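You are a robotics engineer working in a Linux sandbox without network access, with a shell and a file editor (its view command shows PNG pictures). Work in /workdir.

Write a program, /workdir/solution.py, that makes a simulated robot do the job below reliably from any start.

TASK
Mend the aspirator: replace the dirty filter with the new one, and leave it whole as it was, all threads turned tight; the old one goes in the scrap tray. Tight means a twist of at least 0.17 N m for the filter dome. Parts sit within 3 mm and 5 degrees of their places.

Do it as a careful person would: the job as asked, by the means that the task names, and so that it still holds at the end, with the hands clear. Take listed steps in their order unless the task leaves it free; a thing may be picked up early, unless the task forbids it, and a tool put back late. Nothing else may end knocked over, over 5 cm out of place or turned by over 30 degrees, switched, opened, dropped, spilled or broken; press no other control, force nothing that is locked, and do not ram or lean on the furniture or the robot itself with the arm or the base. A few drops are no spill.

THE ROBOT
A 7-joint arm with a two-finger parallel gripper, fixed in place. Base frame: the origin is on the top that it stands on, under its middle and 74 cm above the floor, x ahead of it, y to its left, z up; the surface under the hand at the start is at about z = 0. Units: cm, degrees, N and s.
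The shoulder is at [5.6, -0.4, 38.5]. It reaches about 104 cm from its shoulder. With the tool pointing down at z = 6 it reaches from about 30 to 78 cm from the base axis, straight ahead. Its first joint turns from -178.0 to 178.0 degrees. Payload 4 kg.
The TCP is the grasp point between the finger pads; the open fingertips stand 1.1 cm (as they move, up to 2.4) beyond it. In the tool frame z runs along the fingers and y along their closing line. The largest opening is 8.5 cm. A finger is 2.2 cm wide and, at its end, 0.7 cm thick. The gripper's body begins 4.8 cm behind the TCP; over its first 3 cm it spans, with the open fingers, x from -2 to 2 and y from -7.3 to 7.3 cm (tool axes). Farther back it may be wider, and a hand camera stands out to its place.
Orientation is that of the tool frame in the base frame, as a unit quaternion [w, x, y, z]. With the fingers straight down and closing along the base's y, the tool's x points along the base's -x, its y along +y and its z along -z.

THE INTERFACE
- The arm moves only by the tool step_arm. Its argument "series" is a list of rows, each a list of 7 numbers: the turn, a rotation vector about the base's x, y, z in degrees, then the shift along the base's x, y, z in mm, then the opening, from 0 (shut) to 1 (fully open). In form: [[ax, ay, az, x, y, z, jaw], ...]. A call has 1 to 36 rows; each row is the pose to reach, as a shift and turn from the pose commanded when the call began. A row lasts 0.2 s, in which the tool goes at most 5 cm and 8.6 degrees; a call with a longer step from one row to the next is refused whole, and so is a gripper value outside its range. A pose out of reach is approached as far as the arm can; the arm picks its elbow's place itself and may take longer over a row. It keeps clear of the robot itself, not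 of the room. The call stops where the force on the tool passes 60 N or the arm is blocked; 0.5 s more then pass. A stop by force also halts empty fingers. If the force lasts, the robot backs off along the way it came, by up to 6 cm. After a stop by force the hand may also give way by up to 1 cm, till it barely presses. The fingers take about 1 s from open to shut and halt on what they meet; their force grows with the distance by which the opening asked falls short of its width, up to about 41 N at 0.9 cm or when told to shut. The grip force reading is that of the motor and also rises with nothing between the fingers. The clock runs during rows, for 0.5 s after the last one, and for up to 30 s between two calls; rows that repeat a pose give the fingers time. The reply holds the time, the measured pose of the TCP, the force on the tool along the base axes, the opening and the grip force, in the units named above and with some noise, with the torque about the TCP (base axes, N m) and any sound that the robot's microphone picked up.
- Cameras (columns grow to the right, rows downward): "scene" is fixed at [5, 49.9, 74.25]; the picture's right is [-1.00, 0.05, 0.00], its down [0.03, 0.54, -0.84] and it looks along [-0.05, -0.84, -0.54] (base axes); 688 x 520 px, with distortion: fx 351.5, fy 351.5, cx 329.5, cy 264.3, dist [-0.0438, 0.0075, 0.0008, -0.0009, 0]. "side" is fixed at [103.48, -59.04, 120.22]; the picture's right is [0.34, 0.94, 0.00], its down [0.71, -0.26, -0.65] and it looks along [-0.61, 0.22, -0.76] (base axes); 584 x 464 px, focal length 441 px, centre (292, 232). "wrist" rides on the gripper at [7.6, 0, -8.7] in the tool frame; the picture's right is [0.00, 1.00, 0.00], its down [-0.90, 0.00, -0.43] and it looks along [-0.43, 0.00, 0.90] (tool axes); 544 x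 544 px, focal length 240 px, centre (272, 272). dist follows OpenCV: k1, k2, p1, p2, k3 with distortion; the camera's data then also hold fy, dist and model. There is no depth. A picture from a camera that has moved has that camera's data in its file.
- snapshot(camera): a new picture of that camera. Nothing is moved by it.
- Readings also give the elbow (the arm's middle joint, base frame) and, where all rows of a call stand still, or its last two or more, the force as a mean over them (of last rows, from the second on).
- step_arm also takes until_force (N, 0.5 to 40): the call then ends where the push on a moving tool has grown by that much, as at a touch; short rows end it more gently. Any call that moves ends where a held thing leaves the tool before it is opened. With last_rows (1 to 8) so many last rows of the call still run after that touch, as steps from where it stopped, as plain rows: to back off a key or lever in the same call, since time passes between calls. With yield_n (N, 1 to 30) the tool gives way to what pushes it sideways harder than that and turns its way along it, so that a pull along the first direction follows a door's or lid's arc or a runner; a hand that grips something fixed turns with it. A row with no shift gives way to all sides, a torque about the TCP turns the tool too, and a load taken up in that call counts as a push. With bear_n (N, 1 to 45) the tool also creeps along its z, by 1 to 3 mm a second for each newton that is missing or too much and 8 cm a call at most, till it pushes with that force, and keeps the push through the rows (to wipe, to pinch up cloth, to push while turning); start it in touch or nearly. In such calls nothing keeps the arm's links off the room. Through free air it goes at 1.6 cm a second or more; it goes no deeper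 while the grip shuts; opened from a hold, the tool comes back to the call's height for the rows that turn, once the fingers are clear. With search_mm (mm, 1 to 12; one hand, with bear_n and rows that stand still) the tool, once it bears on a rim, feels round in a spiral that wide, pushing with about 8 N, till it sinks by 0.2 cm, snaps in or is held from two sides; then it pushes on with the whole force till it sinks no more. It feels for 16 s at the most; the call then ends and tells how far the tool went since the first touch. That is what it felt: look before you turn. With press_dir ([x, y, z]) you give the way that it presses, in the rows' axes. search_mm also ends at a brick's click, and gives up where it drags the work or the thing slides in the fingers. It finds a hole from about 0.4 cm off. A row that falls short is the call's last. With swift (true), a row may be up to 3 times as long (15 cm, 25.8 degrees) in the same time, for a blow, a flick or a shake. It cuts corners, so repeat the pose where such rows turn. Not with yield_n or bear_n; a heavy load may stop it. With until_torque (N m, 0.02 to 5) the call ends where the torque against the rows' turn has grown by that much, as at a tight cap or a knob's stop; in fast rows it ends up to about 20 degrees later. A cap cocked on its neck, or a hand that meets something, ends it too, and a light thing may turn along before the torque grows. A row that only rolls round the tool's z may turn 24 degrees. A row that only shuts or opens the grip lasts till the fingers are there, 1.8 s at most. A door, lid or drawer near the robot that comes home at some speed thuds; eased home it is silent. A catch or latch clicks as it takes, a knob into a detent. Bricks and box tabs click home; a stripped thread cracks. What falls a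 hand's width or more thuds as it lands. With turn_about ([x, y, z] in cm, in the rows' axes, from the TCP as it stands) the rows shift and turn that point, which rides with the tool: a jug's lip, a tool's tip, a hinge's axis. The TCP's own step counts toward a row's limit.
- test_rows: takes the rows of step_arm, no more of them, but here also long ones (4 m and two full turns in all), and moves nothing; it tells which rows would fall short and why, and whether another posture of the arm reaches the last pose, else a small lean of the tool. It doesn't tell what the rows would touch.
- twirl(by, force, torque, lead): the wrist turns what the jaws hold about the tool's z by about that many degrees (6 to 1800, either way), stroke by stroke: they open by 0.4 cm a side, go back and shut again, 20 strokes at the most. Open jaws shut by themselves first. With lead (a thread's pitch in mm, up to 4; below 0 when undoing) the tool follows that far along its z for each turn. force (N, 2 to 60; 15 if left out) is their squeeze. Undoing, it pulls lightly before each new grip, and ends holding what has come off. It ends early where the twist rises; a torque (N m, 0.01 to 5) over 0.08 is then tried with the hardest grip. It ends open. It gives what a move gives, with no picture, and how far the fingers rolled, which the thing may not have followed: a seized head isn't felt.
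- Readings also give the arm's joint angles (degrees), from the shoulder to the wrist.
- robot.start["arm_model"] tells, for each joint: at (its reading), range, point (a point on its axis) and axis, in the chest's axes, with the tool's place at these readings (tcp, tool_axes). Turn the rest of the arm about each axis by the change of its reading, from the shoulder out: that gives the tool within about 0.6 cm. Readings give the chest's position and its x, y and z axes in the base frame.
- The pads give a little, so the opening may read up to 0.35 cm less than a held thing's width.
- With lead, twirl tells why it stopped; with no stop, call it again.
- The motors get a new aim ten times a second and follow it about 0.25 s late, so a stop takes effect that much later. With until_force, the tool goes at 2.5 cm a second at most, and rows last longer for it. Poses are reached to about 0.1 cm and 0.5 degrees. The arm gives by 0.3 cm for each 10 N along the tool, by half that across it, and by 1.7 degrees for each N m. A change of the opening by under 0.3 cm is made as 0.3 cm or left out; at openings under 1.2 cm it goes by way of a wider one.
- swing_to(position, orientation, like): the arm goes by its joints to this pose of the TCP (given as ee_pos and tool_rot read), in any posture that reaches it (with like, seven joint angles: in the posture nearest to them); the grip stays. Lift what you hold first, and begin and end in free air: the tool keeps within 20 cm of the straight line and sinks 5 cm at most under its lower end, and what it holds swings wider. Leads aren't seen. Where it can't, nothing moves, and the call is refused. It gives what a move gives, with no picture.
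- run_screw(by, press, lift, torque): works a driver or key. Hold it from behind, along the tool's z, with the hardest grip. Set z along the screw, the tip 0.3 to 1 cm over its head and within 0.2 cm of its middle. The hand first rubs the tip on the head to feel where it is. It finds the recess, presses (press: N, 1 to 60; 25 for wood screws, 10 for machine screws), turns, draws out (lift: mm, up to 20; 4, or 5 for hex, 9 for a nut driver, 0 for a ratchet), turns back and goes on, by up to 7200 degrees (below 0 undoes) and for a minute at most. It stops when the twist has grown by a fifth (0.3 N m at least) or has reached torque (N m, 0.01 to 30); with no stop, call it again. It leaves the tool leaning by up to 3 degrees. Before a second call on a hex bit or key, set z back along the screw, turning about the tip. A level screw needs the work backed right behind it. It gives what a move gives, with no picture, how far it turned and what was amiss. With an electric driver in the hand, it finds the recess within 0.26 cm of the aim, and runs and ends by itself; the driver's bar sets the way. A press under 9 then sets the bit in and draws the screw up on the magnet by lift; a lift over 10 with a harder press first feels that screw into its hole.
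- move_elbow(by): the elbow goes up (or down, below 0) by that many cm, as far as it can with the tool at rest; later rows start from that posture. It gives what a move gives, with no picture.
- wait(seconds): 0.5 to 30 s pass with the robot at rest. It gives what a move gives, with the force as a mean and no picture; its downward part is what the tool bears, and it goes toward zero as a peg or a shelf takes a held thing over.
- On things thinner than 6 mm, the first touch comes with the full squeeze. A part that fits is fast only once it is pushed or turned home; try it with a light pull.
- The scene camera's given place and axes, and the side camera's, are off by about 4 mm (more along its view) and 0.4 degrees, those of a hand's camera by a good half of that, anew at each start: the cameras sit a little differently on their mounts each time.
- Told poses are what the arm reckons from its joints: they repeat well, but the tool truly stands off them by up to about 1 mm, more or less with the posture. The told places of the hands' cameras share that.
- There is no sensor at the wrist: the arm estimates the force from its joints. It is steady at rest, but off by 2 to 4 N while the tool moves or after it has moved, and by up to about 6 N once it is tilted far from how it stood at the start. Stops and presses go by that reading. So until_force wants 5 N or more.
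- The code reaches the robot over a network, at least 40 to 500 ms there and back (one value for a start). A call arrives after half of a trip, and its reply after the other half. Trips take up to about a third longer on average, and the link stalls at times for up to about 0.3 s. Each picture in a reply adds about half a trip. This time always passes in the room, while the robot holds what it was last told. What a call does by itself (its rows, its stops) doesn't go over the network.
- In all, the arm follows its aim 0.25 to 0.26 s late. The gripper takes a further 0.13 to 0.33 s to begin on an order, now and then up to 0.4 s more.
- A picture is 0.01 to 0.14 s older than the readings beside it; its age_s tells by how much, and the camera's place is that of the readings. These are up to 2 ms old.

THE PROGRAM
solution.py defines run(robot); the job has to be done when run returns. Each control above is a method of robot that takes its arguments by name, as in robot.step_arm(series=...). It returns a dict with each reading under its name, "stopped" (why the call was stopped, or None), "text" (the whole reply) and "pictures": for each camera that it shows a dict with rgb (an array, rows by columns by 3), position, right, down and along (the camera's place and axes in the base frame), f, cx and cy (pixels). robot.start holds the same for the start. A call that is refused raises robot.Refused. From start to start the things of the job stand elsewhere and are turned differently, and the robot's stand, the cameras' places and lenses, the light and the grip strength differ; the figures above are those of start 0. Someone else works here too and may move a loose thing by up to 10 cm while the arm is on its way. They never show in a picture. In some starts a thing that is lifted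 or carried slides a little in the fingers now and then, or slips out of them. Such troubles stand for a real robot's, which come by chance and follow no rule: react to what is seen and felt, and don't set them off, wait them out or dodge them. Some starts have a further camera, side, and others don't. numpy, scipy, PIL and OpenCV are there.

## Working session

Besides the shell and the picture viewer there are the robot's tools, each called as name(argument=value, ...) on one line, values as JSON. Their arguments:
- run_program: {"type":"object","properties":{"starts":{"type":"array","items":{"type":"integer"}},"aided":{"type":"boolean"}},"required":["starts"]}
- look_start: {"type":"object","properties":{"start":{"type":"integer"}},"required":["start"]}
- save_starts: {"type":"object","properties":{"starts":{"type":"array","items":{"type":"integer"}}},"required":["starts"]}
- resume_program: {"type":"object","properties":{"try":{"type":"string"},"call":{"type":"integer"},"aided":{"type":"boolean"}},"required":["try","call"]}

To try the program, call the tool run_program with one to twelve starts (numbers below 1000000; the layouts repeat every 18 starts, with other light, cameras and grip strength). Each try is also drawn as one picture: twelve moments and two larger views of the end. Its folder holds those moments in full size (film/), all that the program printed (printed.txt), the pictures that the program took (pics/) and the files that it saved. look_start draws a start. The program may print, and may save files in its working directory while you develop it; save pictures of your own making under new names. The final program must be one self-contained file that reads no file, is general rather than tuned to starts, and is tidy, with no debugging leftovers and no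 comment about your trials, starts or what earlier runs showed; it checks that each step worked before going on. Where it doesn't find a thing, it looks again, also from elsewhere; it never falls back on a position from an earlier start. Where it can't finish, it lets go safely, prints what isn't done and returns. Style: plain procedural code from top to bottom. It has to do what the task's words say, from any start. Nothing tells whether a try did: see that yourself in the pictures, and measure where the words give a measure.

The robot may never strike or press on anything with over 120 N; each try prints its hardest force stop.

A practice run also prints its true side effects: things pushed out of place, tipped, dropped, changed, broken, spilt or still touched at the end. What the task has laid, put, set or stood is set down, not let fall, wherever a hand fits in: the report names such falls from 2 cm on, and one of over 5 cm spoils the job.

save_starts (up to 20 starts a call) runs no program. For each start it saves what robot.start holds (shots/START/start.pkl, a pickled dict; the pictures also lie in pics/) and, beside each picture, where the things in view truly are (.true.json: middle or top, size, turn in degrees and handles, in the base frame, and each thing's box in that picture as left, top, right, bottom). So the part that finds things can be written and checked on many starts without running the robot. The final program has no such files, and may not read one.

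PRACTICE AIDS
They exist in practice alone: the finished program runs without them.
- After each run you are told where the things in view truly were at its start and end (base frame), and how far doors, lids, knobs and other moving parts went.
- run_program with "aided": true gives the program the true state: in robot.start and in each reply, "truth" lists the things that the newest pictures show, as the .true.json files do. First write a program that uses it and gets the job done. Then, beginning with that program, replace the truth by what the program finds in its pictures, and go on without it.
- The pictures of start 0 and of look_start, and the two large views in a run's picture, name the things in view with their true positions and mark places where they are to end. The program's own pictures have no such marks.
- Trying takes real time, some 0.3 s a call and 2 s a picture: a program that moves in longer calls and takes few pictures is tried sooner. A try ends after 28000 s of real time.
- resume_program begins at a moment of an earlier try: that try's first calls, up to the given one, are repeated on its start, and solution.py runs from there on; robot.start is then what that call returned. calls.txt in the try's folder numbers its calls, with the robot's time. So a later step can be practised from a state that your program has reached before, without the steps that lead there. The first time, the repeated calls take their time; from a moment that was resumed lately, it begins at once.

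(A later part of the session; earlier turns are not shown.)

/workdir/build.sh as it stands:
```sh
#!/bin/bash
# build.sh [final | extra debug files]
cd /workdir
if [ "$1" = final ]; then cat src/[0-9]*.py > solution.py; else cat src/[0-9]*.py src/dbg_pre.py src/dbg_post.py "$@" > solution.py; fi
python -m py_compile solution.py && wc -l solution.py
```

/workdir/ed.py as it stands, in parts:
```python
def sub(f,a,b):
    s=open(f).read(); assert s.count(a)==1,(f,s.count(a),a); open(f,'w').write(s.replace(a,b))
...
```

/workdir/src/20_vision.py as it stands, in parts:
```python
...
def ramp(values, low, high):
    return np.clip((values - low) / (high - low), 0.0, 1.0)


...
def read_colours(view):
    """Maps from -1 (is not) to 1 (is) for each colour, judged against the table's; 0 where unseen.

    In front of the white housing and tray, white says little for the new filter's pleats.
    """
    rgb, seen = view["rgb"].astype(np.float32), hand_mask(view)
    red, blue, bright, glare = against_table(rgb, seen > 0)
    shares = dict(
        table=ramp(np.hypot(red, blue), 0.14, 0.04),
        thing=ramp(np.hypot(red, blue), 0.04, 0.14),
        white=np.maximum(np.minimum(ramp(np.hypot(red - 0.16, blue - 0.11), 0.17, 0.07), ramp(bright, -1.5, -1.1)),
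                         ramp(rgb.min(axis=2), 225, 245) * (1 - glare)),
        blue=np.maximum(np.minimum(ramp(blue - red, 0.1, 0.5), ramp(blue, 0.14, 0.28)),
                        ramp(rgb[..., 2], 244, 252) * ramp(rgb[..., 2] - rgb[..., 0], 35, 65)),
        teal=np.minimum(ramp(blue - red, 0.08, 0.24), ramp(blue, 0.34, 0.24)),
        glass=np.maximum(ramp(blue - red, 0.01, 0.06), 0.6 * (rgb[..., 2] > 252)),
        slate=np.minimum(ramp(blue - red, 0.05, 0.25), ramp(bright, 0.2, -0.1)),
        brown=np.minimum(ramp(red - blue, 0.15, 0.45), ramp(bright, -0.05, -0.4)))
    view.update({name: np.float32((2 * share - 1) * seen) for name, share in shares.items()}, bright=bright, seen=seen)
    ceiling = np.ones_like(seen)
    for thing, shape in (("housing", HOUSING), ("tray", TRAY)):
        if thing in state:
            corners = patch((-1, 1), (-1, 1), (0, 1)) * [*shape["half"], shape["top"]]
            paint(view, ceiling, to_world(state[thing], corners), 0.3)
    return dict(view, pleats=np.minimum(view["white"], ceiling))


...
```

```bash
cd /workdir; cat t45.py; cat src/21_parts.py; diff <(cat src_e/[0-9]*.py) <(cat src/[0-9]*.py)
```

```text
# part fits on recorded close pictures at raised and lowered exposure
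from vs import *
import vs,sys,collections,re
np.set_printoptions(suppress=True,linewidth=160)
old={}; exec(open('final_e.py').read(),old)
R=collections.defaultdict(list); _load=load
runs=sorted(glob.glob('runs/02[89]*')+glob.glob('runs/03[3-8]*')+glob.glob('runs/047*'))[int(sys.argv[1])::2]
for run in runs:
    if not glob.glob(run+'/log.txt'): continue
    snap=None
    for l in open(run+'/log.txt'):
        w=l.split()
        if len(w)>3 and w[1]=='SNAP': snap='%s/snap_%03d.pkl'%(run,int(w[2]))
        m=re.match(r'  # fit_part (hover|fit_new_filter|check_hold|scrap_dirty_filter) (\w+ \w+) \((\[.*?\]), (\[.*?\]), (.*)\)',l)
        if not m: continue
        c,a=np.array(eval(m[3])),unit(np.array(eval(m[4]))); v=restore(snap); t=v['truth'].get(m[2])
        if not t or np.linalg.norm(c-t['centre'])>.5: continue
        row=[]
        for g in ((1,1,1),(.7,.7,.7),(1.25,1.25,1.25),(1.15,1.25,1.38),(1.45,1.45,1.45)) if '047' not in run else [(1,1,1)]*5:
            b={q:v[q] for q in('position','right','down','along','f','cx','cy','tcp','axes','opening')}; b['rgb']=np.uint8(np.clip(v['rgb']*np.array(g),0,255))
            t0=state['table tint']; state['table tint']=t0+np.log([g[0]/g[1],g[2]/g[1]])
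            old['state'].clear(); old['state'].update(state)
            row+=[likeness([old['read_colours'](dict(b))],m[2],c,a)[1],likeness([read_colours(dict(b))],m[2],c,a)[1]]; state['table tint']=t0
        R[(m[1][:8],m[2]) if '047' not in run else ('bright',m[2])].append(row)
print('old/new at gain 1, .7, 1.25, 1.25 bluish, 1.45: min then 20th percentile')
for k,r in sorted(R.items()): print(k,len(r),np.round(np.min(r,0),2),np.round(np.percentile(r,20,0),2))


# ---------------------------------------------------------------- the round parts

@functools.lru_cache
def skin(name):
    """For each colour of a part: points on its surface, and their outward normals times their areas."""
    patches = {}
    around = np.array([level(angle) for angle in np.arange(0, 360, 7.5)])
    corners = PARTS[name]["skin"]
    for (r0, z0, _), (r1, z1, colour) in zip(corners, corners[1:]):
        count = int(np.ceil(np.hypot(r1 - r0, z1 - z0) / 0.12))
        for share in (np.arange(count) + 0.5) / count:
            radius, z = r0 + share * (r1 - r0), z0 + share * (z1 - z0)
            normals = ((z1 - z0) * around - (r1 - r0) * UP) * radius / count
            patches.setdefault(colour, []).append(np.c_[radius * around + z * UP, normals])
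    return {colour: np.hsplit(np.vstack(rings), 2) for colour, rings in patches.items()}


def across(axis):
    """Two unit vectors square to an axis and to each other."""
    first = unit(np.cross(axis, np.eye(3)[np.argmin(np.abs(axis))]))
    return np.array([first, np.cross(axis, first)])


def circle(axis):
    """Unit vectors all round an axis."""
    return np.array([level(angle)[:2] for angle in range(0, 360, 15)]) @ across(axis)


def likeness(views, name, centre, axis):
    """The solid angle over which the pictures agree with a part in this pose, and its share of what is in sight."""
    basis = np.vstack([across(axis), axis])
    agreed, in_sight = 0.0, 1e-9
    for view in views:
        for colour, (points, normals) in skin(name).items():
            rays = basis @ (eye(view) - centre) - points
            angles = (normals * rays).sum(axis=1) / np.linalg.norm(rays, axis=1) ** 3
            pixels = project(view, centre + points[angles > 0] @ basis)
            agreed += angles[angles > 0] @ sample(view[colour], pixels)
            in_sight += angles[angles > 0] @ (0.3 + 0.7 * sample(view["seen"], pixels))
    return agreed, agreed / in_sight


def fit_part(views, name, centre, axis, shifts=np.eye(3), turns=None):
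    """The best centre and axis near the given ones, and how well they fit; it may shift and turn only as told."""
    turns = across(axis) if turns is None else np.reshape(turns, (-1, 3))

    def pose(change):
        turn = Rotation.from_rotvec(0.4 * change[len(shifts):] @ turns)
        return centre + change[:len(shifts)] @ shifts, turn.apply(axis)

    change = np.zeros(len(shifts) + len(turns))
    for size in (0.5, 0.15):
        simplex = np.vstack([change, change + size * np.eye(len(change))])
        change = minimize(lambda trial: -likeness(views, name, *pose(trial))[0], change, method="Nelder-Mead",
                          options=dict(initial_simplex=simplex, xatol=0.01, fatol=1.0, maxfev=300)).x
    return (*pose(change), likeness(views, name, *pose(change))[1])


def rest_height(name, axis):
    """Height of a part's centre over its lowest point."""
    return PARTS[name]["half"] * abs(axis[2]) + PARTS[name]["radius"] * np.linalg.norm(axis[:2])


def settled(name, centre, axis):
    """The pose into which a part tips when it is let go on a level surface."""
    rest = UP * np.sign(axis[2]) if abs(axis[2]) > 0.83 else unit(axis * [1, 1, 0])
    return centre + (rest_height(name, rest) - rest_height(name, axis)) * UP, rest


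def supported(name, centre, axis):
    """Whether a part in this pose rests on the table, the filter's board, the housing or the tray."""
    floors = [top for thing, shape, top in (("housing", HOUSING, SEATED_Z), ("tray", TRAY, TRAY["top"]))
              if box_distance(centre[None], state[thing], shape["half"], np.inf)[0] < 0.5]
    return -0.7 < centre[2] - rest_height(name, axis) < max([BOARD_TOP, *floors]) + 0.7


def likely_spots(view, name):
    """Where the picture shows a part's telling colours, the strongest first, leaving out prints and other parts."""
    part = PARTS[name]
    room = np.zeros_like(view["seen"])
    table = cv2.findNonZero(cv2.erode(np.uint8(view["table"] > 0.9), np.ones((9, 9))))
    if table is not None:
        cv2.fillConvexPoly(room, cv2.convexHull(table), 1.0)
    prints = [to_world(state["housing"], patch((-9, 9), (-6.3, -5.7), (0, 5.6)))] * (name != "new filter")
    if "leaflet" in state:
        prints += [to_world(state["leaflet"], on_face((x, x + 7), (z, z + 5)))
                   for x in range(-21, 21, 7) for z in range(1, 26, 5)]
    for other, (centre, axis) in state["parts"].items():
        if other != name and not on_seat(centre):
            rim = (PARTS[other]["radius"] + 0.6) * circle(axis)
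            prints.append(np.vstack([centre + rim + end * (PARTS[other]["half"] + 0.6) * axis for end in (-1, 1)]))
    for corners in prints:
        paint(view, room, corners, 0.0)
    shown = np.max([view[colour] + view["seen"] for colour in part["signs"]], axis=0) / 2
    strength = cv2.GaussianBlur(room * ramp(shown, 0.15, 0.7), (0, 0), view["f"] * 2.1 / eye(view)[2])
    spots = within_reach(0.7, part["radius"] + 0.4)
    spots[box_distance(spots, state["housing"], HOUSING["half"], HOUSING["top"]) < 0, 2] += HOUSING["top"]
    values = sample(strength, project(view, spots))
    found = []
    while len(found) < 4 and values.max() > 0.012:
        found.append(spots[np.argmax(values)])
        values[np.linalg.norm((spots - found[-1])[:, :2], axis=1) < 7] = 0
    return found


def guess_on_floor(view, name, spot, floor):
    """Try a part standing on either end and lying every way round a spot; returns the fits that are good."""
    part, ray = PARTS[name], spot - eye(view)
    spot = spot + ray * (floor + part["radius"] - spot[2]) / ray[2]
    lying = [level(yaw) for yaw in range(0, 360 if name == "filter dome" else 180, 20)]
    fits = []
    for axes, count, tries in (([UP], 11, 1), ([-UP], 11, 1), (lying, 5, 2)):
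        steps = np.linspace(-1, 1, count) * part["half"]
        poses = [(np.r_[spot[:2] + step[:2], floor + rest_height(name, axis)], axis)
                 for axis in axes for step in patch(steps, steps, [0])]
        poses.sort(key=lambda pose: -likeness([view], name, *pose)[0])
        fits += [fit_part([view], name, *pose) for pose in poses[:tries]]
        fits.append(fit_part([view], name, *poses[0], np.eye(3)[:2], []))
    return [fit for fit in fits if fit[2] > GOOD_FIT and -2.5 < fit[0][2] - rest_height(name, fit[1]) - floor < 3.5]


def guess_part(view, name, spot):
    """Good fits round a spot; near the housing's edge the part may rest on the table or on the housing."""
    beside = box_distance(spot[None], state["housing"], HOUSING["half"], np.inf)[0]
    floors = [0.0] * bool(beside > -3.5) + [HOUSING["top"]] * bool(beside < 3.5)
    return [fit for floor in floors for fit in guess_on_floor(view, name, spot, floor)]


def best_fit(views, name, fits):
    """The fit that explains the most of the pictures, and the most closely."""
    return max(fits, key=lambda fit: fit[2] * likeness(views, name, *fit[:2])[0])


def bore_darkness(views, centre, axis):
    """How much darker than its rim the middle of the filter's end at +axis is, in the view that best faces it.

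    An end that no view faces gets the value that lies between a bore's and a closed end's.
    """
    end = centre + PARTS["new filter"]["half"] * axis
    view = max(views, key=lambda view: unit(eye(view) - end) @ axis)
    if unit(eye(view) - end) @ axis < 0.25:
        return BORE_DARKNESS
    shade = [np.median(sample(view["bright"], project(view, end + radius * circle(axis)))) for radius in (0.25, 0.95)]
    return shade[1] - shade[0]
398a399,421
> def against_table(rgb, seen):
>     """Each pixel's red, blue and brightness as logs against the table's, and whether it is glare on the table.
> 
>     Where the camera's green is at its limit, the table's tint may have faded by any amount.
>     """
>     light = np.log(cv2.GaussianBlur(rgb, (0, 0), 0.6) + 8.0)
>     tint, clipped = light[..., [0, 2]] - light[..., [1]], ramp(rgb[..., 1], 244, 252)
>     green = (tint.sum(axis=2) < -0.16) & (tint[..., 0] < 0) & (light[..., 1] > 4.2) & seen
>     if green.sum() > 20000 and (green & (clipped == 0)).sum() > 2000:
>         state.setdefault("table tint", np.median(tint[green & (clipped == 0)], axis=0))
>     table_tint = state.get("table tint", TABLE_TINT)
>     near = (np.linalg.norm(tint - table_tint, axis=2) < 0.06) & (clipped == 0) & seen
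>     if near.sum() > 5000:
>         table_tint = np.median(tint[near], axis=0)
>     least = rgb.min(axis=2)
>     ceiling = min(1.3 * np.median(least[green]), 254) if green.any() else 0
>     glare = clipped * ramp(least, ceiling, ceiling - 8)
>     tint -= table_tint + glare[..., None] * (np.clip(tint, table_tint, 0) - table_tint)
>     table = near | (glare > 0.5) & seen
>     bright = light[..., 1] - np.median(light[..., 1][table if table.sum() > 5000 else seen])
>     return tint[..., 0], tint[..., 1], bright, glare
> 
> 
404,414c427,428
<     light = np.log(cv2.GaussianBlur(view["rgb"].astype(np.float32), (0, 0), 0.6) + 8.0)
<     tint = light[..., [0, 2]] - light[..., [1]]
<     seen = hand_mask(view)
<     green = (tint.sum(axis=2) < -0.16) & (tint[..., 0] < 0) & (light[..., 1] > 4.2) & (seen > 0)
<     if green.sum() > 20000:
<         state.setdefault("table tint", np.median(tint[green], axis=0))
<     table_tint = state.get("table tint", TABLE_TINT)
<     near = (np.linalg.norm(tint - table_tint, axis=2) < 0.06) & (seen > 0)
<     tint -= np.median(tint[near], axis=0) if near.sum() > 5000 else table_tint
<     red, blue = tint[..., 0], tint[..., 1]
<     bright = light[..., 1] - np.median(light[..., 1][near if near.sum() > 5000 else seen > 0])
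---
>     rgb, seen = view["rgb"].astype(np.float32), hand_mask(view)
>     red, blue, bright, glare = against_table(rgb, seen > 0)
419,420c433,435
<                          ramp(view["rgb"].min(axis=2).astype(float), 225, 245)),
<         blue=np.minimum(ramp(blue - red, 0.1, 0.5), ramp(blue, 0.14, 0.28)),
---
>                          ramp(rgb.min(axis=2), 225, 245) * (1 - glare)),
>         blue=np.maximum(np.minimum(ramp(blue - red, 0.1, 0.5), ramp(blue, 0.14, 0.28)),
>                         ramp(rgb[..., 2], 244, 252) * ramp(rgb[..., 2] - rgb[..., 0], 35, 65)),
422c437
<         glass=np.maximum(ramp(blue - red, 0.01, 0.06), 0.6 * (view["rgb"][..., 2] > 252)),
---
>         glass=np.maximum(ramp(blue - red, 0.01, 0.06), 0.6 * (rgb[..., 2] > 252)),
496c511
<     shades = [sample(view["bright"], project(view, end)).mean() for end in ends]
---
>     shades = [sample(np.log(view["rgb"].min(axis=2) + 8.0), project(view, end)).mean() for end in ends]
```

```bash
cd /workdir; cat src/00_head.py; cat ed.py; (time python t45.py 0 > a0.txt) 2>&1 | grep real & python t45.py 1 > a1.txt; wait; cat a0.txt a1.txt
```

```text
"""Replace the aspirator's dirty filter with the new one and screw the dome back on."""
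import contextlib
import functools
import itertools

import cv2
import numpy as np
from scipy.ndimage import map_coordinates
from scipy.optimize import least_squares, minimize
from scipy.spatial.transform import Rotation

# Lengths are in cm, angles in degrees, forces in N.
UP = np.array([0.0, 0.0, 1.0])
FINGERS_DOWN = np.diag([1.0, -1.0, -1.0])
SHOULDER = np.array([6.0, 0.0, 38.5])
UPPER_ARM, FOREARM, HAND = 42.1, 31.4, 31.0
SPAN = (27.0, 72.8)  # least and most from the shoulder to the wrist
FULL_OPENING = 8.5
CAMERA = np.array([7.6, 0.0, -8.6])

# The aspirator's housing: its outline as two rings (half sizes, corner radius, height), and its
# collar, spigot, gauge and hose nipple as drums (x, y, radius, top).
HOUSING = dict(half=(10.0, 6.0), top=5.6, seat=(4.8, 0.0),
               rings=[((10.0, 6.0), 1.9, 1.0), ((9.93, 5.92), 1.8, 5.57)],
               drums=[(4.8, 0.0, 2.3, 7.0), (4.8, 0.0, 0.5, 8.5), (-4.8, 0.3, 2.8, 6.6), (6.3, -6.6, 0.9, 4.0)])
TRAY = dict(half=(6.5, 5.0), top=2.8, floor=0.4, rings=[((5.5, 4.0), 1.3, 0.1), ((6.45, 4.95), 1.5, 2.7)])
LEAFLET = dict(half=(21.0, 9.65), top=26.5, slope=0.577)

# The three round parts. A part's axis points from its open end to its closed end. Its skin is a
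# profile of (radius, height) corners, each with the colour of the surface that leads up to it.
PARTS = {
    "new filter": dict(radius=1.4, half=2.1, hold=1.7, signs=["blue"], skin=[
        (0.0, -2.1, None), (1.4, -2.1, "blue"), (1.4, -1.67, "blue"), (1.4, 1.67, "pleats"),
        (1.4, 2.1, "blue"), (0.0, 2.1, "blue")]),
    "dirty filter": dict(radius=1.4, half=2.1, hold=1.7, signs=["brown", "slate"], skin=[
        (0.0, -2.1, None), (1.4, -2.1, "slate"), (1.4, -1.67, "slate"), (1.4, 1.67, "brown"),
        (1.4, 2.1, "slate"), (0.0, 2.1, "slate")]),
    "filter dome": dict(radius=2.6, half=3.3, hold=0.9, signs=["teal"], skin=[
        (2.2, -2.1, None), (2.2, -3.3, "teal"), (2.6, -3.3, "teal"), (2.6, -2.1, "teal"), (2.2, -2.1, "teal"),
        (2.55, -2.1, "glass"), (2.55, 2.6, "glass"), (1.9, 3.3, "glass"), (0.0, 3.3, "glass")]),
}
BOARD_TOP = 0.9
SEATED_Z = 9.1
CRUISE_Z = 17.0
TABLE_TINT = (-0.16, -0.13)  # log of red and of blue over green, under white light
BORE_DARKNESS = 0.25
GOOD_FIT = 0.35
THREAD_PITCH_MM = 4.0
TIGHT_NM = 0.3
UNDO_NM = 0.8  # more would turn the whole aspirator

state = {}


class Stuck(Exception):
    """The job cannot be carried on."""


class Lost(Exception):
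    """The part named is not where it was thought to be, in the hand or on the table."""

def sub(f,a,b):
    s=open(f).read(); assert s.count(a)==1,(f,s.count(a),a); open(f,'w').write(s.replace(a,b))
def setfn(f,name,text):
    """replace a top-level function"""
    import re
    s=open(f).read()
    m=re.search(r'^(@[^\n]*\n)?def %s\(.*?(?=^\n\n(?:def |@|# ---|class )|\Z)'%name,s,re.S|re.M)
    assert m,(f,name)
    open(f,'w').write(s[:m.start()]+text.strip('\n')+'\n'+s[m.end():])
real	1m28.675s
old/new at gain 1, .7, 1.25, 1.25 bluish, 1.45: min then 20th percentile
('bright', 'dirty filter') 6 [0.6 0.6 0.6 0.6 0.6 0.6 0.6 0.6 0.6 0.6] [0.64 0.63 0.64 0.63 0.64 0.63 0.64 0.63 0.64 0.63]
('bright', 'filter dome') 4 [0.54 0.54 0.54 0.54 0.54 0.54 0.54 0.54 0.54 0.54] [0.55 0.55 0.55 0.55 0.55 0.55 0.55 0.55 0.55 0.55]
('bright', 'new filter') 16 [0.01 0.41 0.01 0.41 0.01 0.41 0.01 0.41 0.01 0.41] [0.55 0.56 0.55 0.56 0.55 0.56 0.55 0.56 0.55 0.56]
('check_ho', 'filter dome') 15 [0.52 0.52 0.5  0.5  0.56 0.53 0.55 0.55 0.56 0.21] [0.53 0.53 0.53 0.53 0.58 0.57 0.57 0.56 0.57 0.54]
('check_ho', 'new filter') 13 [0.52 0.52 0.52 0.52 0.52 0.52 0.51 0.51 0.51 0.51] [0.54 0.54 0.54 0.54 0.54 0.54 0.53 0.54 0.53 0.53]
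('fit_new_', 'new filter') 12 [ 0.61  0.61  0.61  0.61  0.57  0.61  0.12  0.62 -0.39  0.56] [ 0.62  0.62  0.62  0.62  0.61  0.62  0.31  0.64 -0.04  0.62]
('hover', 'dirty filter') 15 [0.53 0.53 0.51 0.51 0.53 0.53 0.51 0.51 0.45 0.51] [0.6  0.6  0.59 0.59 0.6  0.6  0.6  0.6  0.6  0.6 ]
('hover', 'filter dome') 19 [0.7  0.64 0.68 0.68 0.51 0.29 0.63 0.34 0.26 0.44] [0.74 0.73 0.72 0.72 0.74 0.72 0.69 0.7  0.69 0.6 ]
('hover', 'new filter') 53 [ 0.58  0.64  0.57  0.57 -0.62  0.68 -0.63  0.68 -0.53  0.29] [0.74 0.74 0.73 0.73 0.74 0.74 0.69 0.73 0.61 0.73]
('scrap_di', 'dirty filter') 9 [0.77 0.77 0.76 0.76 0.77 0.77 0.75 0.75 0.77 0.77] [0.8  0.8  0.79 0.79 0.8  0.8  0.77 0.77 0.79 0.79]
old/new at gain 1, .7, 1.25, 1.25 bluish, 1.45: min then 20th percentile
('bright', 'dirty filter') 4 [0.62 0.62 0.62 0.62 0.62 0.62 0.62 0.62 0.62 0.62] [0.63 0.63 0.63 0.63 0.63 0.63 0.63 0.63 0.63 0.63]
('bright', 'filter dome') 5 [0.47 0.47 0.47 0.47 0.47 0.47 0.47 0.47 0.47 0.47] [0.55 0.55 0.55 0.55 0.55 0.55 0.55 0.55 0.55 0.55]
('bright', 'new filter') 15 [0.26 0.58 0.26 0.58 0.26 0.58 0.26 0.58 0.26 0.58] [0.63 0.65 0.63 0.65 0.63 0.65 0.63 0.65 0.63 0.65]
('check_ho', 'filter dome') 13 [0.48 0.48 0.47 0.47 0.51 0.49 0.47 0.47 0.51 0.44] [0.58 0.58 0.55 0.55 0.56 0.56 0.52 0.52 0.54 0.5 ]
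('check_ho', 'new filter') 15 [0.52 0.52 0.52 0.52 0.52 0.52 0.51 0.52 0.5  0.52] [0.53 0.53 0.53 0.53 0.53 0.53 0.52 0.54 0.52 0.53]
('fit_new_', 'new filter') 12 [ 0.57  0.6   0.57  0.57 -0.58  0.57 -0.66  0.59 -0.65  0.56] [0.62 0.62 0.61 0.61 0.6  0.62 0.55 0.64 0.24 0.61]
('hover', 'dirty filter') 15 [0.52 0.52 0.51 0.51 0.51 0.51 0.51 0.51 0.5  0.5 ] [0.56 0.56 0.55 0.55 0.56 0.56 0.55 0.55 0.55 0.55]
('hover', 'filter dome') 15 [0.58 0.58 0.57 0.57 0.59 0.59 0.56 0.56 0.45 0.17] [0.7  0.7  0.68 0.68 0.7  0.65 0.65 0.63 0.6  0.53]
('hover', 'new filter') 55 [ 0.56  0.56  0.56  0.56 -0.4   0.57 -0.59  0.43 -0.5   0.57] [0.71 0.71 0.71 0.71 0.7  0.72 0.43 0.71 0.05 0.73]
('scrap_di', 'dirty filter') 8 [0.72 0.72 0.71 0.71 0.71 0.71 0.7  0.7  0.69 0.68] [0.74 0.74 0.73 0.73 0.73 0.73 0.71 0.71 0.7  0.71]
```

```bash
cd /workdir; cp src/20_vision.py /tmp/20_vision.bak; python - <<'E'
from ed import *
sub('src/20_vision.py','''        teal=np.minimum(ramp(blue - red, 0.08, 0.24), ramp(blue, 0.34, 0.24)),
        glass=np.maximum(ramp(blue - red, 0.01, 0.06), 0.6 * (rgb[..., 2] > 252)),''','''        teal=np.minimum(ramp(blue - red, 0.08, 0.24), ramp(blue, 0.34, 0.24)),
        glass=np.maximum(ramp(blue - red, 0.01, 0.06), 0.6 * np.maximum(rgb[..., 2] > 252, glare)),''')
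E
./build.sh; head -20 vs.py; python t45.py 0 > b0.txt & python t45.py 1 > b1.txt; wait; grep -h dome a0.txt a1.txt; echo; grep -h dome b0.txt b1.txt
```

```text
1380 solution.py
# offline harness: the program's functions on saved pictures
import numpy as np, glob
from ds import *
exec(''.join(open(f).read() for f in sorted(glob.glob('src/[0-9]*.py'))))
_a=np.radians(25.5); CAM=np.array([[0,1,0],[-np.cos(_a),0,-np.sin(_a)],[-np.sin(_a),0,np.cos(_a)]])
def mkview(f,opening=None):
    d=load(f)
    v={k:np.asarray(val) for k,val in d['pic'].items()}
    st=d.get('state')
    if st: R,tcp=st['axes'],st['tcp']
    else:
        R=Rotation.from_matrix(np.array([v['right'],v['down'],v['along']]).T@CAM).as_matrix(); tcp=v['position']-R@[7.64,-0.06,-8.56]
    if opening is None: opening=d['grip'] or (max(st['opening'],2*PARTS[st['held']]['radius'] if st['held'] else 0) if st else 8.5)
    v=read_colours(dict(v,tcp=tcp,axes=R,opening=opening))
    v['truth']={}
    for t in d['truth'] or []:
        if 'centre' in t: v['truth'][t['name']]=t
    v['d']=d
    return v
def fresh():
('bright', 'filter dome') 4 [0.54 0.54 0.54 0.54 0.54 0.54 0.54 0.54 0.54 0.54] [0.55 0.55 0.55 0.55 0.55 0.55 0.55 0.55 0.55 0.55]
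('check_ho', 'filter dome') 15 [0.52 0.52 0.5  0.5  0.56 0.53 0.55 0.55 0.56 0.21] [0.53 0.53 0.53 0.53 0.58 0.57 0.57 0.56 0.57 0.54]
('hover', 'filter dome') 19 [0.7  0.64 0.68 0.68 0.51 0.29 0.63 0.34 0.26 0.44] [0.74 0.73 0.72 0.72 0.74 0.72 0.69 0.7  0.69 0.6 ]
('bright', 'filter dome') 5 [0.47 0.47 0.47 0.47 0.47 0.47 0.47 0.47 0.47 0.47] [0.55 0.55 0.55 0.55 0.55 0.55 0.55 0.55 0.55 0.55]
('check_ho', 'filter dome') 13 [0.48 0.48 0.47 0.47 0.51 0.49 0.47 0.47 0.51 0.44] [0.58 0.58 0.55 0.55 0.56 0.56 0.52 0.52 0.54 0.5 ]
('hover', 'filter dome') 15 [0.58 0.58 0.57 0.57 0.59 0.59 0.56 0.56 0.45 0.17] [0.7  0.7  0.68 0.68 0.7  0.65 0.65 0.63 0.6  0.53]

('bright', 'filter dome') 4 [0.54 0.54 0.54 0.54 0.54 0.54 0.54 0.54 0.54 0.54] [0.55 0.55 0.55 0.55 0.55 0.55 0.55 0.55 0.55 0.55]
('check_ho', 'filter dome') 15 [0.52 0.52 0.5  0.5  0.56 0.56 0.55 0.55 0.56 0.42] [0.53 0.53 0.53 0.53 0.58 0.57 0.57 0.56 0.57 0.55]
('hover', 'filter dome') 19 [0.7  0.66 0.68 0.68 0.51 0.37 0.63 0.34 0.26 0.44] [0.74 0.73 0.72 0.72 0.74 0.73 0.69 0.7  0.69 0.61]
('bright', 'filter dome') 5 [0.47 0.47 0.47 0.47 0.47 0.47 0.47 0.47 0.47 0.47] [0.55 0.55 0.55 0.55 0.55 0.55 0.55 0.55 0.55 0.55]
('check_ho', 'filter dome') 13 [0.48 0.48 0.47 0.47 0.51 0.5  0.47 0.47 0.51 0.45] [0.58 0.58 0.55 0.55 0.56 0.56 0.52 0.52 0.54 0.52]
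('hover', 'filter dome') 15 [0.58 0.58 0.57 0.57 0.59 0.59 0.56 0.56 0.45 0.33] [0.7  0.7  0.68 0.68 0.7  0.67 0.65 0.63 0.6  0.56]
```

```bash
cd /workdir; grep -n "glass=" src/20_vision.py solution.py; ./build.sh; ls runs | tail -3
```

```text
src/20_vision.py:83:        glass=np.maximum(ramp(blue - red, 0.01, 0.06), 0.6 * np.maximum(rgb[..., 2] > 252, glare)),
solution.py:437:        glass=np.maximum(ramp(blue - red, 0.01, 0.06), 0.6 * np.maximum(rgb[..., 2] > 252, glare)),
1380 solution.py
047_start6098
047_start6114
047_start6127
```

run_program(starts=[154,6098], aided=true)

```text
start 154: the program ran to its end; ended at 387 s after 115 calls; force stops 0; side effects: none; picture: runs/048_start154/film.png
truly, at the start (base frame, cm): aspirator middle [32.9, 48.6, 4.2], turned 93.0 degrees; new filter middle [30.5, 25.3, 2.3], turned 44.0 degrees; filter dome middle [32.0, 53.4, 9.1], turned 93.0 degrees; dirty filter middle [32.0, 53.4, 9.1], turned 93.0 degrees; scrap tray top [28.3, 70.9, 0.4], turned 66.0 degrees; filter leaflet middle [7.2, 57.8, 13.3], turned 89.0 degrees; scrap tray middle [28.3, 70.9, 1.4], turned 66.0 degrees; filter board middle [28.9, 30.1, 0.5], turned 66.0 degrees
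truly, at the end (base frame, cm): aspirator middle [32.7, 48.6, 4.2], turned 91.0 degrees; new filter middle [32.1, 53.4, 9.1], turned -130.0 degrees; filter dome middle [32.1, 53.4, 9.1], turned -87.0 degrees; dirty filter middle [28.6, 71.0, 2.5], turned 104.0 degrees; scrap tray top [28.3, 70.9, 0.4], turned 66.0 degrees; filter leaflet middle [7.2, 57.8, 13.3], turned 89.0 degrees; scrap tray middle [28.3, 70.9, 1.4], turned 66.0 degrees; filter board middle [28.9, 30.1, 0.5], turned 66.0 degrees
The new filter is in, the dome is tight and the dirty filter is in the scrap tray.

start 6098: the program ran to its end; ended at 360 s after 121 calls; force stops 0; side effects: none; picture: runs/048_start6098/film.png
truly, at the start (base frame, cm): aspirator middle [35.7, 48.6, 4.2], turned 97.0 degrees; new filter middle [33.5, 30.5, 2.3], turned -135.0 degrees; filter dome middle [34.6, 53.3, 9.1], turned 97.0 degrees; dirty filter middle [34.6, 53.3, 9.1], turned 97.0 degrees; scrap tray top [32.4, 70.1, 0.4], turned 64.0 degrees; filter board middle [32.2, 26.1, 0.5], turned 107.0 degrees
truly, at the end (base frame, cm): aspirator middle [35.6, 48.5, 4.2], turned 97.0 degrees; new filter middle [34.4, 53.2, 9.1], turned -129.0 degrees; filter dome middle [34.4, 53.2, 9.1], turned -82.0 degrees; dirty filter middle [32.5, 70.0, 2.5], turned 104.0 degrees; scrap tray top [32.4, 70.1, 0.4], turned 64.0 degrees; filter leaflet middle [8.7, 60.7, 13.3], turned 77.0 degrees; scrap tray middle [32.4, 70.1, 1.4], turned 64.0 degrees; filter board middle [32.2, 26.1, 0.5], turned 107.0 degrees
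The new filter is in, the dome is tight and the dirty filter is in the scrap tray.
```

```bash
cd /workdir; python ev.py runs/048_start* 2>&1 | tail -20; ./build.sh final; python lint.py; grep -nE "INJECTED|truth|[^.]log\(|pickle|open\(|start [0-9]|trial|debug" solution.py; cat src/10_motion.py
```

```text
048_start154 insp tw-730 t11.89 #87 search([0.0, -0.02, -0.97] z10.97) snap@20 t10.91 tw692 row3 top14.81
048_start6098 insp tw-730 t10.88 snap@45 t10.88 tw692 row3 top14.8
1313 solution.py
undefined set()
long lines []
633:        change = minimize(lambda trial: -likeness(views, name, *pose(trial))[0], change, method="Nelder-Mead",

# ---------------------------------------------------------------- geometry

def wrap(angle):
    return (angle + 180.0) % 360.0 - 180.0


def unit(vector):
    return vector / np.linalg.norm(vector)


def level(heading):
    return np.array([np.cos(np.radians(heading)), np.sin(np.radians(heading)), 0.0])


def heading_of(vector):
    return float(np.degrees(np.arctan2(vector[1], vector[0])))


def bearing(point):
    return heading_of(point[:2] - SHOULDER[:2])


def polar(radius, azimuth, z):
    return np.r_[SHOULDER[:2], z] + radius * level(azimuth)


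def tool_axes(heading, lean=0.0, roll=0.0):
    """The camera's side faces the heading; a positive lean raises the camera."""
    return Rotation.from_euler("ZXY", [heading, roll, -lean], degrees=True).as_matrix() @ FINGERS_DOWN


def tool_angles(axes):
    heading, roll, pitch = Rotation.from_matrix(axes @ FINGERS_DOWN).as_euler("ZXY", degrees=True)
    return np.array([heading, -pitch, roll])


def to_world(place, points):
    """Points given in the frame of a place (x, y, yaw) on the table."""
    return np.asarray(points, float) @ np.array([level(place[2]), level(place[2] + 90), UP]) + [place[0], place[1], 0]


def to_local(place, points):
    return (points - [place[0], place[1], 0]) @ np.array([level(place[2]), level(place[2] + 90), UP]).T


def seat():
    return to_world(state["housing"], [*HOUSING["seat"], SEATED_Z])


def on_seat(point):
    return np.linalg.norm((point - seat())[:2]) < 1.0


def fingertip(opening):
    """How far the fingertips stand beyond the TCP."""
    return np.sqrt(5.7 ** 2 - (opening / 2 - 0.63) ** 2) - 3.3


def posture(tcp, axes):
    """Elbow and wrist with the elbow up, the arm's spare reach, and the three wrist joints' angles."""
    wrist = tcp - HAND * axes[:, 2]
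    span = np.linalg.norm(wrist - SHOULDER)
    outward, sideways = level(bearing(wrist)), level(bearing(wrist) + 90)
    rise = np.arcsin((wrist - SHOULDER)[2] / span)
    rise += np.arccos(min((UPPER_ARM ** 2 + span ** 2 - FOREARM ** 2) / (2 * UPPER_ARM * span), 1.0))
    elbow = SHOULDER + UPPER_ARM * (np.cos(rise) * outward + np.sin(rise) * UP)
    forearm = unit(wrist - elbow)
    hinge = unit(np.cross(forearm, axes[:, 2]) + 1e-9 * sideways)
    hinge *= np.sign(hinge @ sideways)
    swivel = np.degrees(np.arccos(min(1.0, hinge @ sideways)))
    bend = np.degrees(np.arctan2(np.cross(forearm, axes[:, 2]) @ hinge, forearm @ axes[:, 2]))
    spin = np.degrees(np.arctan2(hinge @ axes[:, 0], -hinge @ axes[:, 1]))
    return elbow, wrist, min(span - SPAN[0], SPAN[1] - span), swivel, bend, spin


def within_limits(tcp, axes):
    """Whether the arm can pass through this pose."""
    *_, spare, swivel, bend, _ = posture(tcp, axes)
    return spare > 0 and abs(bend) < 112 and (swivel < 75 or abs(bend) < 7)


def at_ease(tcp, axes):
    """Whether the arm takes this pose well away from its joints' ends."""
    *_, spare, swivel, bend, spin = posture(tcp, axes)
    return spare > 0.5 and swivel < 65 and -102 < bend < 108 and abs(spin) < 158


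def hand_spheres(opening):
    """Spheres (x, y, z, radius) in the tool frame that cover the hand and its cameras."""
    pad, tip = opening / 2 + 0.4, fingertip(opening) - 0.4
    groups = [((-0.7, 0.7), (-pad, pad), (tip, tip - 1.2, tip - 2.4), 0.4),
              ((-0.7, 0.7), (-pad - 1.1, pad + 1.1), (tip - 4.6,), 1.3),
              ((0,), (-5.3, -2.7, 0, 2.7, 5.3), (-6.6,), 2.1),
              ((0,), (-1.5, 1.5), (-11.5,), 4.2),
              ((-3.8,), (0,), (-10.5,), 1.8),
              ((7.8,), (0,), (-9.9,), 2.4),
              ((6.2,), (-3, 0, 3), (-15.5,), 2.3),
              ((0,), (0,), (-16, -21, -26), 4.8)]
    return np.array([(*centre, radius) for *grid, radius in groups for centre in itertools.product(*grid)])


def box_distance(points, place, half, top):
    local = to_local(place, points)
    excess = np.c_[np.abs(local[:, :2]) - half, local[:, 2] - top]
    return np.linalg.norm(np.maximum(excess, 0), axis=1) + np.minimum(excess.max(axis=1), 0)


def drum_distance(points, centre, axis, radius, half):
    along = (points - centre) @ axis
    return np.maximum(np.abs(along) - half, np.linalg.norm(points - centre - np.outer(along, axis), axis=1) - radius)


def obstacle_distance(points, but=()):
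    """Distance of each point from the nearest thing that stands on the table."""
    gaps = [box_distance(points, (0, 0, 0), (17.0, 17.0), 14.0)]
    if "table" not in but:
        gaps.append(points[:, 2] - BOARD_TOP)
    if "housing" in state:
        local = to_local(state["housing"], points)
        gaps.append(box_distance(points, state["housing"], HOUSING["half"], HOUSING["top"]))
        gaps += [drum_distance(local, [x, y, 0], UP, radius, top) for x, y, radius, top in HOUSING["drums"]]
    if "tray" in state:
        wall = box_distance(points * [1, 1, 0], state["tray"], TRAY["half"], np.inf)
        gaps.append(np.hypot(np.maximum(wall, -wall - 0.6).clip(0), (points[:, 2] - TRAY["top"]).clip(0)))
    if "leaflet" in state:
        local = to_local(state["leaflet"], points)
        face = (LEAFLET["slope"] * local[:, 2] - local[:, 1] - LEAFLET["half"][1]) / np.hypot(1, LEAFLET["slope"])
        gaps.append(np.maximum(box_distance(points, state["leaflet"], LEAFLET["half"], LEAFLET["top"]), face) - 0.7)
    for name, (centre, axis) in state["parts"].items():
        if name not in but and name != state["held"]:
            gaps.append(drum_distance(points, centre, axis, PARTS[name]["radius"], PARTS[name]["half"]))
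    return np.min(gaps, axis=0)


def clearance(tcp, axes, opening, but=()):
    """Smallest gap between the arm, with what it holds, and the things around."""
    elbow, wrist, *_ = posture(tcp, axes)
    spheres = hand_spheres(opening)
    if state["held"]:
        part, (centre, axis) = PARTS[state["held"]], state["in hand"]
        ends = [(*(centre + side * (part["half"] - 0.6 * part["radius"]) * axis), 1.15 * part["radius"])
                for side in (-1, 1)]
        spheres = np.vstack([spheres, ends])
    links = np.vstack([np.linspace(elbow, wrist, 5), np.linspace(elbow, SHOULDER, 5)[1:4]])
    points = np.vstack([spheres[:, :3] @ axes.T + tcp, links])
    radii = np.r_[spheres[:, 3], np.full(len(links), 5.8)]
    return float((obstacle_distance(points, but) - radii).min())


# ---------------------------------------------------------------- motion

def note(reply):
    w, x, y, z = reply["tool_rot"]
    state.update(reply=reply, tcp=np.array(reply["ee_pos"], float),
                 axes=Rotation.from_quat([x, y, z, w]).as_matrix())
    name = state["held"]
    if name and (reply["grip_width"] < 2 * PARTS[name]["radius"] - 0.7 or "left the tool" in reply["text"]):
        state["parts"][name], state["held"] = held_pose(), None
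        raise Lost(name)
    return reply


def send(poses, **options):
    """Run through poses (tcp, axes) in calls of up to 36 rows; returns the last reply."""
    tcp, axes = state["tcp"], state["axes"]
    for first in range(0, len(poses), 36):
        batch = poses[first:first + 36]
        rows = [[*Rotation.from_matrix(a @ axes.T).as_rotvec(degrees=True), *(10 * (p - tcp)),
                 state["opening"] / FULL_OPENING] for p, a in batch]
        reply = note(state["robot"].step_arm(series=np.round(rows, 4).tolist(), **options))
        if reply["stopped"] or np.linalg.norm(state["tcp"] - batch[-1][0]) > 2.0:
            break
        tcp, axes = batch[-1]
    return reply


def line(start, goal, step=3.5):
    """Poses on the straight way from one pose to another."""
    turn = Rotation.from_matrix(goal[1] @ start[1].T).as_rotvec(degrees=True)
    count = int(np.ceil(max(np.linalg.norm(goal[0] - start[0]) / step, np.linalg.norm(turn) / 7.5, 1)))
    return [(start[0] + k * (goal[0] - start[0]), Rotation.from_rotvec(k * turn, degrees=True).as_matrix() @ start[1])
            for k in np.arange(1, count + 1) / count]


def arc(*stops):
    """Poses on the way round the arm's base, with the wrist turned the way that its last joint allows."""
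    ends = np.array([[bearing(tcp), np.linalg.norm(tcp[:2] - SHOULDER[:2]), tcp[2], *tool_angles(axes)]
                     for tcp, axes in stops])
    ends[:, 3] = wrap(ends[:, 3] - ends[:, 0])
    ends[0, 3] += 360 * round((state["reply"]["joint angles"][6] - ends[0, 3]) / 360)
    poses = []
    for first, last in zip(ends, ends[1:]):
        change = last - first
        length = np.linalg.norm([np.radians(change[0]) * max(first[1], last[1]), change[1], change[2]])
        turn = np.hypot(change[0] + change[3], abs(change[4]) + abs(change[5]))
        count = int(np.ceil(max(length / 3.5, turn / 7.5, 1)))
        for azimuth, radius, z, spin, lean, roll in np.linspace(first, last, count + 1)[1:]:
            poses.append((polar(radius, azimuth, z), tool_axes(azimuth + spin, lean, roll)))
    return poses


def here():
    return state["tcp"], state["axes"]


def shift(tcp, axes=None, step=3.5, **options):
    return send(line(here(), (tcp, state["axes"] if axes is None else axes), step), **options)


def settle(tcp, axes):
    """Take out what a move has left of its error."""
    for _ in range(2):
        if np.linalg.norm((state["tcp"] - tcp)[:2]) > 0.07:
            send(line(here(), (tcp, axes)) + [(tcp, axes)])


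def route(tcp, axes):
    """A short way up, across and down to a pose that keeps clear of everything; long ways pass over loose things.

    Where the arm cannot go across directly, it goes by way of an upright pose that is easy to reach.
    """
    opening = max(state["opening"], state["reply"]["grip_width"])
    cruise = CRUISE_Z if np.linalg.norm((tcp - state["tcp"])[:2]) > 12 else 0.0
    azimuth = (bearing(state["tcp"]) + bearing(tcp)) / 2
    detours = [(0, [])] + [(z, [(polar(56, azimuth, z), tool_axes(azimuth))]) for z in (20, 30, 40)]
    drawn_in = [(polar(62, bearing(end), CRUISE_Z), turn) for end, turn in (here(), (tcp, axes))]
    detours += [(50, drawn_in[:1] + detours[1][1]), (50, detours[1][1] + drawn_in[1:])]
    lifts = [[(lift + 2 * max(cruise - end[2] - lift, 0), lift) for lift in (0, 3, 6, 10, 14, 19, 25, 32)
              if (lift == 0 or within_limits(end + lift * UP, turn)) and clearance(end + lift * UP, turn, opening) > -1]
             for end, turn in (here(), (tcp, axes))]
    ways = sorted(itertools.product(*lifts, detours), key=lambda way: sum(cost for cost, _ in way))
    best = -np.inf, None
    for (_, first), (_, last), (_, via) in ways:
        up, over = (state["tcp"] + first * UP, state["axes"]), (tcp + last * UP, axes)
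        sweep = arc(up, *via, over)
        margin = clearance(*up, opening) + 1.0
        for pose in sweep:
            if margin > best[0] + 0.1:
                margin = min(margin, clearance(*pose, opening)) if within_limits(*pose) else -np.inf
        if margin > best[0] + 0.1:
            best = margin, line(here(), up) * (first > 0) + sweep + line(over, (tcp, axes)) * (last > 0)
        if margin > 2.0:
            break
    if best[0] < 0.3:
        raise Stuck("there is no free way for the arm")
    return best[1]


def travel(tcp, axes):
    """Go to a pose through free air, and make sure of having got there."""
    for _ in range(3):
        send(route(tcp, axes))
        if state["reply"]["elbow"][2] < posture(tcp, axes)[0][2] - 1.5:
            note(state["robot"].move_elbow(by=30))
        turn = Rotation.from_matrix(axes @ state["axes"].T).magnitude()
        if np.linalg.norm(state["tcp"] - tcp) < 0.6 and np.degrees(turn) < 3:
            return
    raise Stuck("the arm does not get to where it has to go")


def set_opening(opening):
    state["opening"] = min(opening, FULL_OPENING)
    return send([here()] * 2)


def held_pose():
    centre, axis = state["in hand"]
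    return state["tcp"] + state["axes"] @ centre, state["axes"] @ axis


def let_go():
    name, state["held"] = state["held"], None
    state["parts"][name] = settled(name, *held_pose())
    set_opening(state["reply"]["grip_width"] + 1.9)


def rise(distance):
    return shift(state["tcp"] + distance * UP)


def lower_to_touch(distance, force=5.0):
    """Go down slowly by at most this far; tells whether something was touched."""
    return bool(shift(state["tcp"] - distance * UP, step=0.12, until_force=force)["stopped"])


def clicks(reply):
    return "snap" in reply["text"] or "click" in reply["text"]


def bear(force, rows=8, **options):
    """Push straight down with this force; tells whether a click was heard."""
    return clicks(send([here()] * rows, bear_n=force, press_dir=[0, 0, -1], **options))
```

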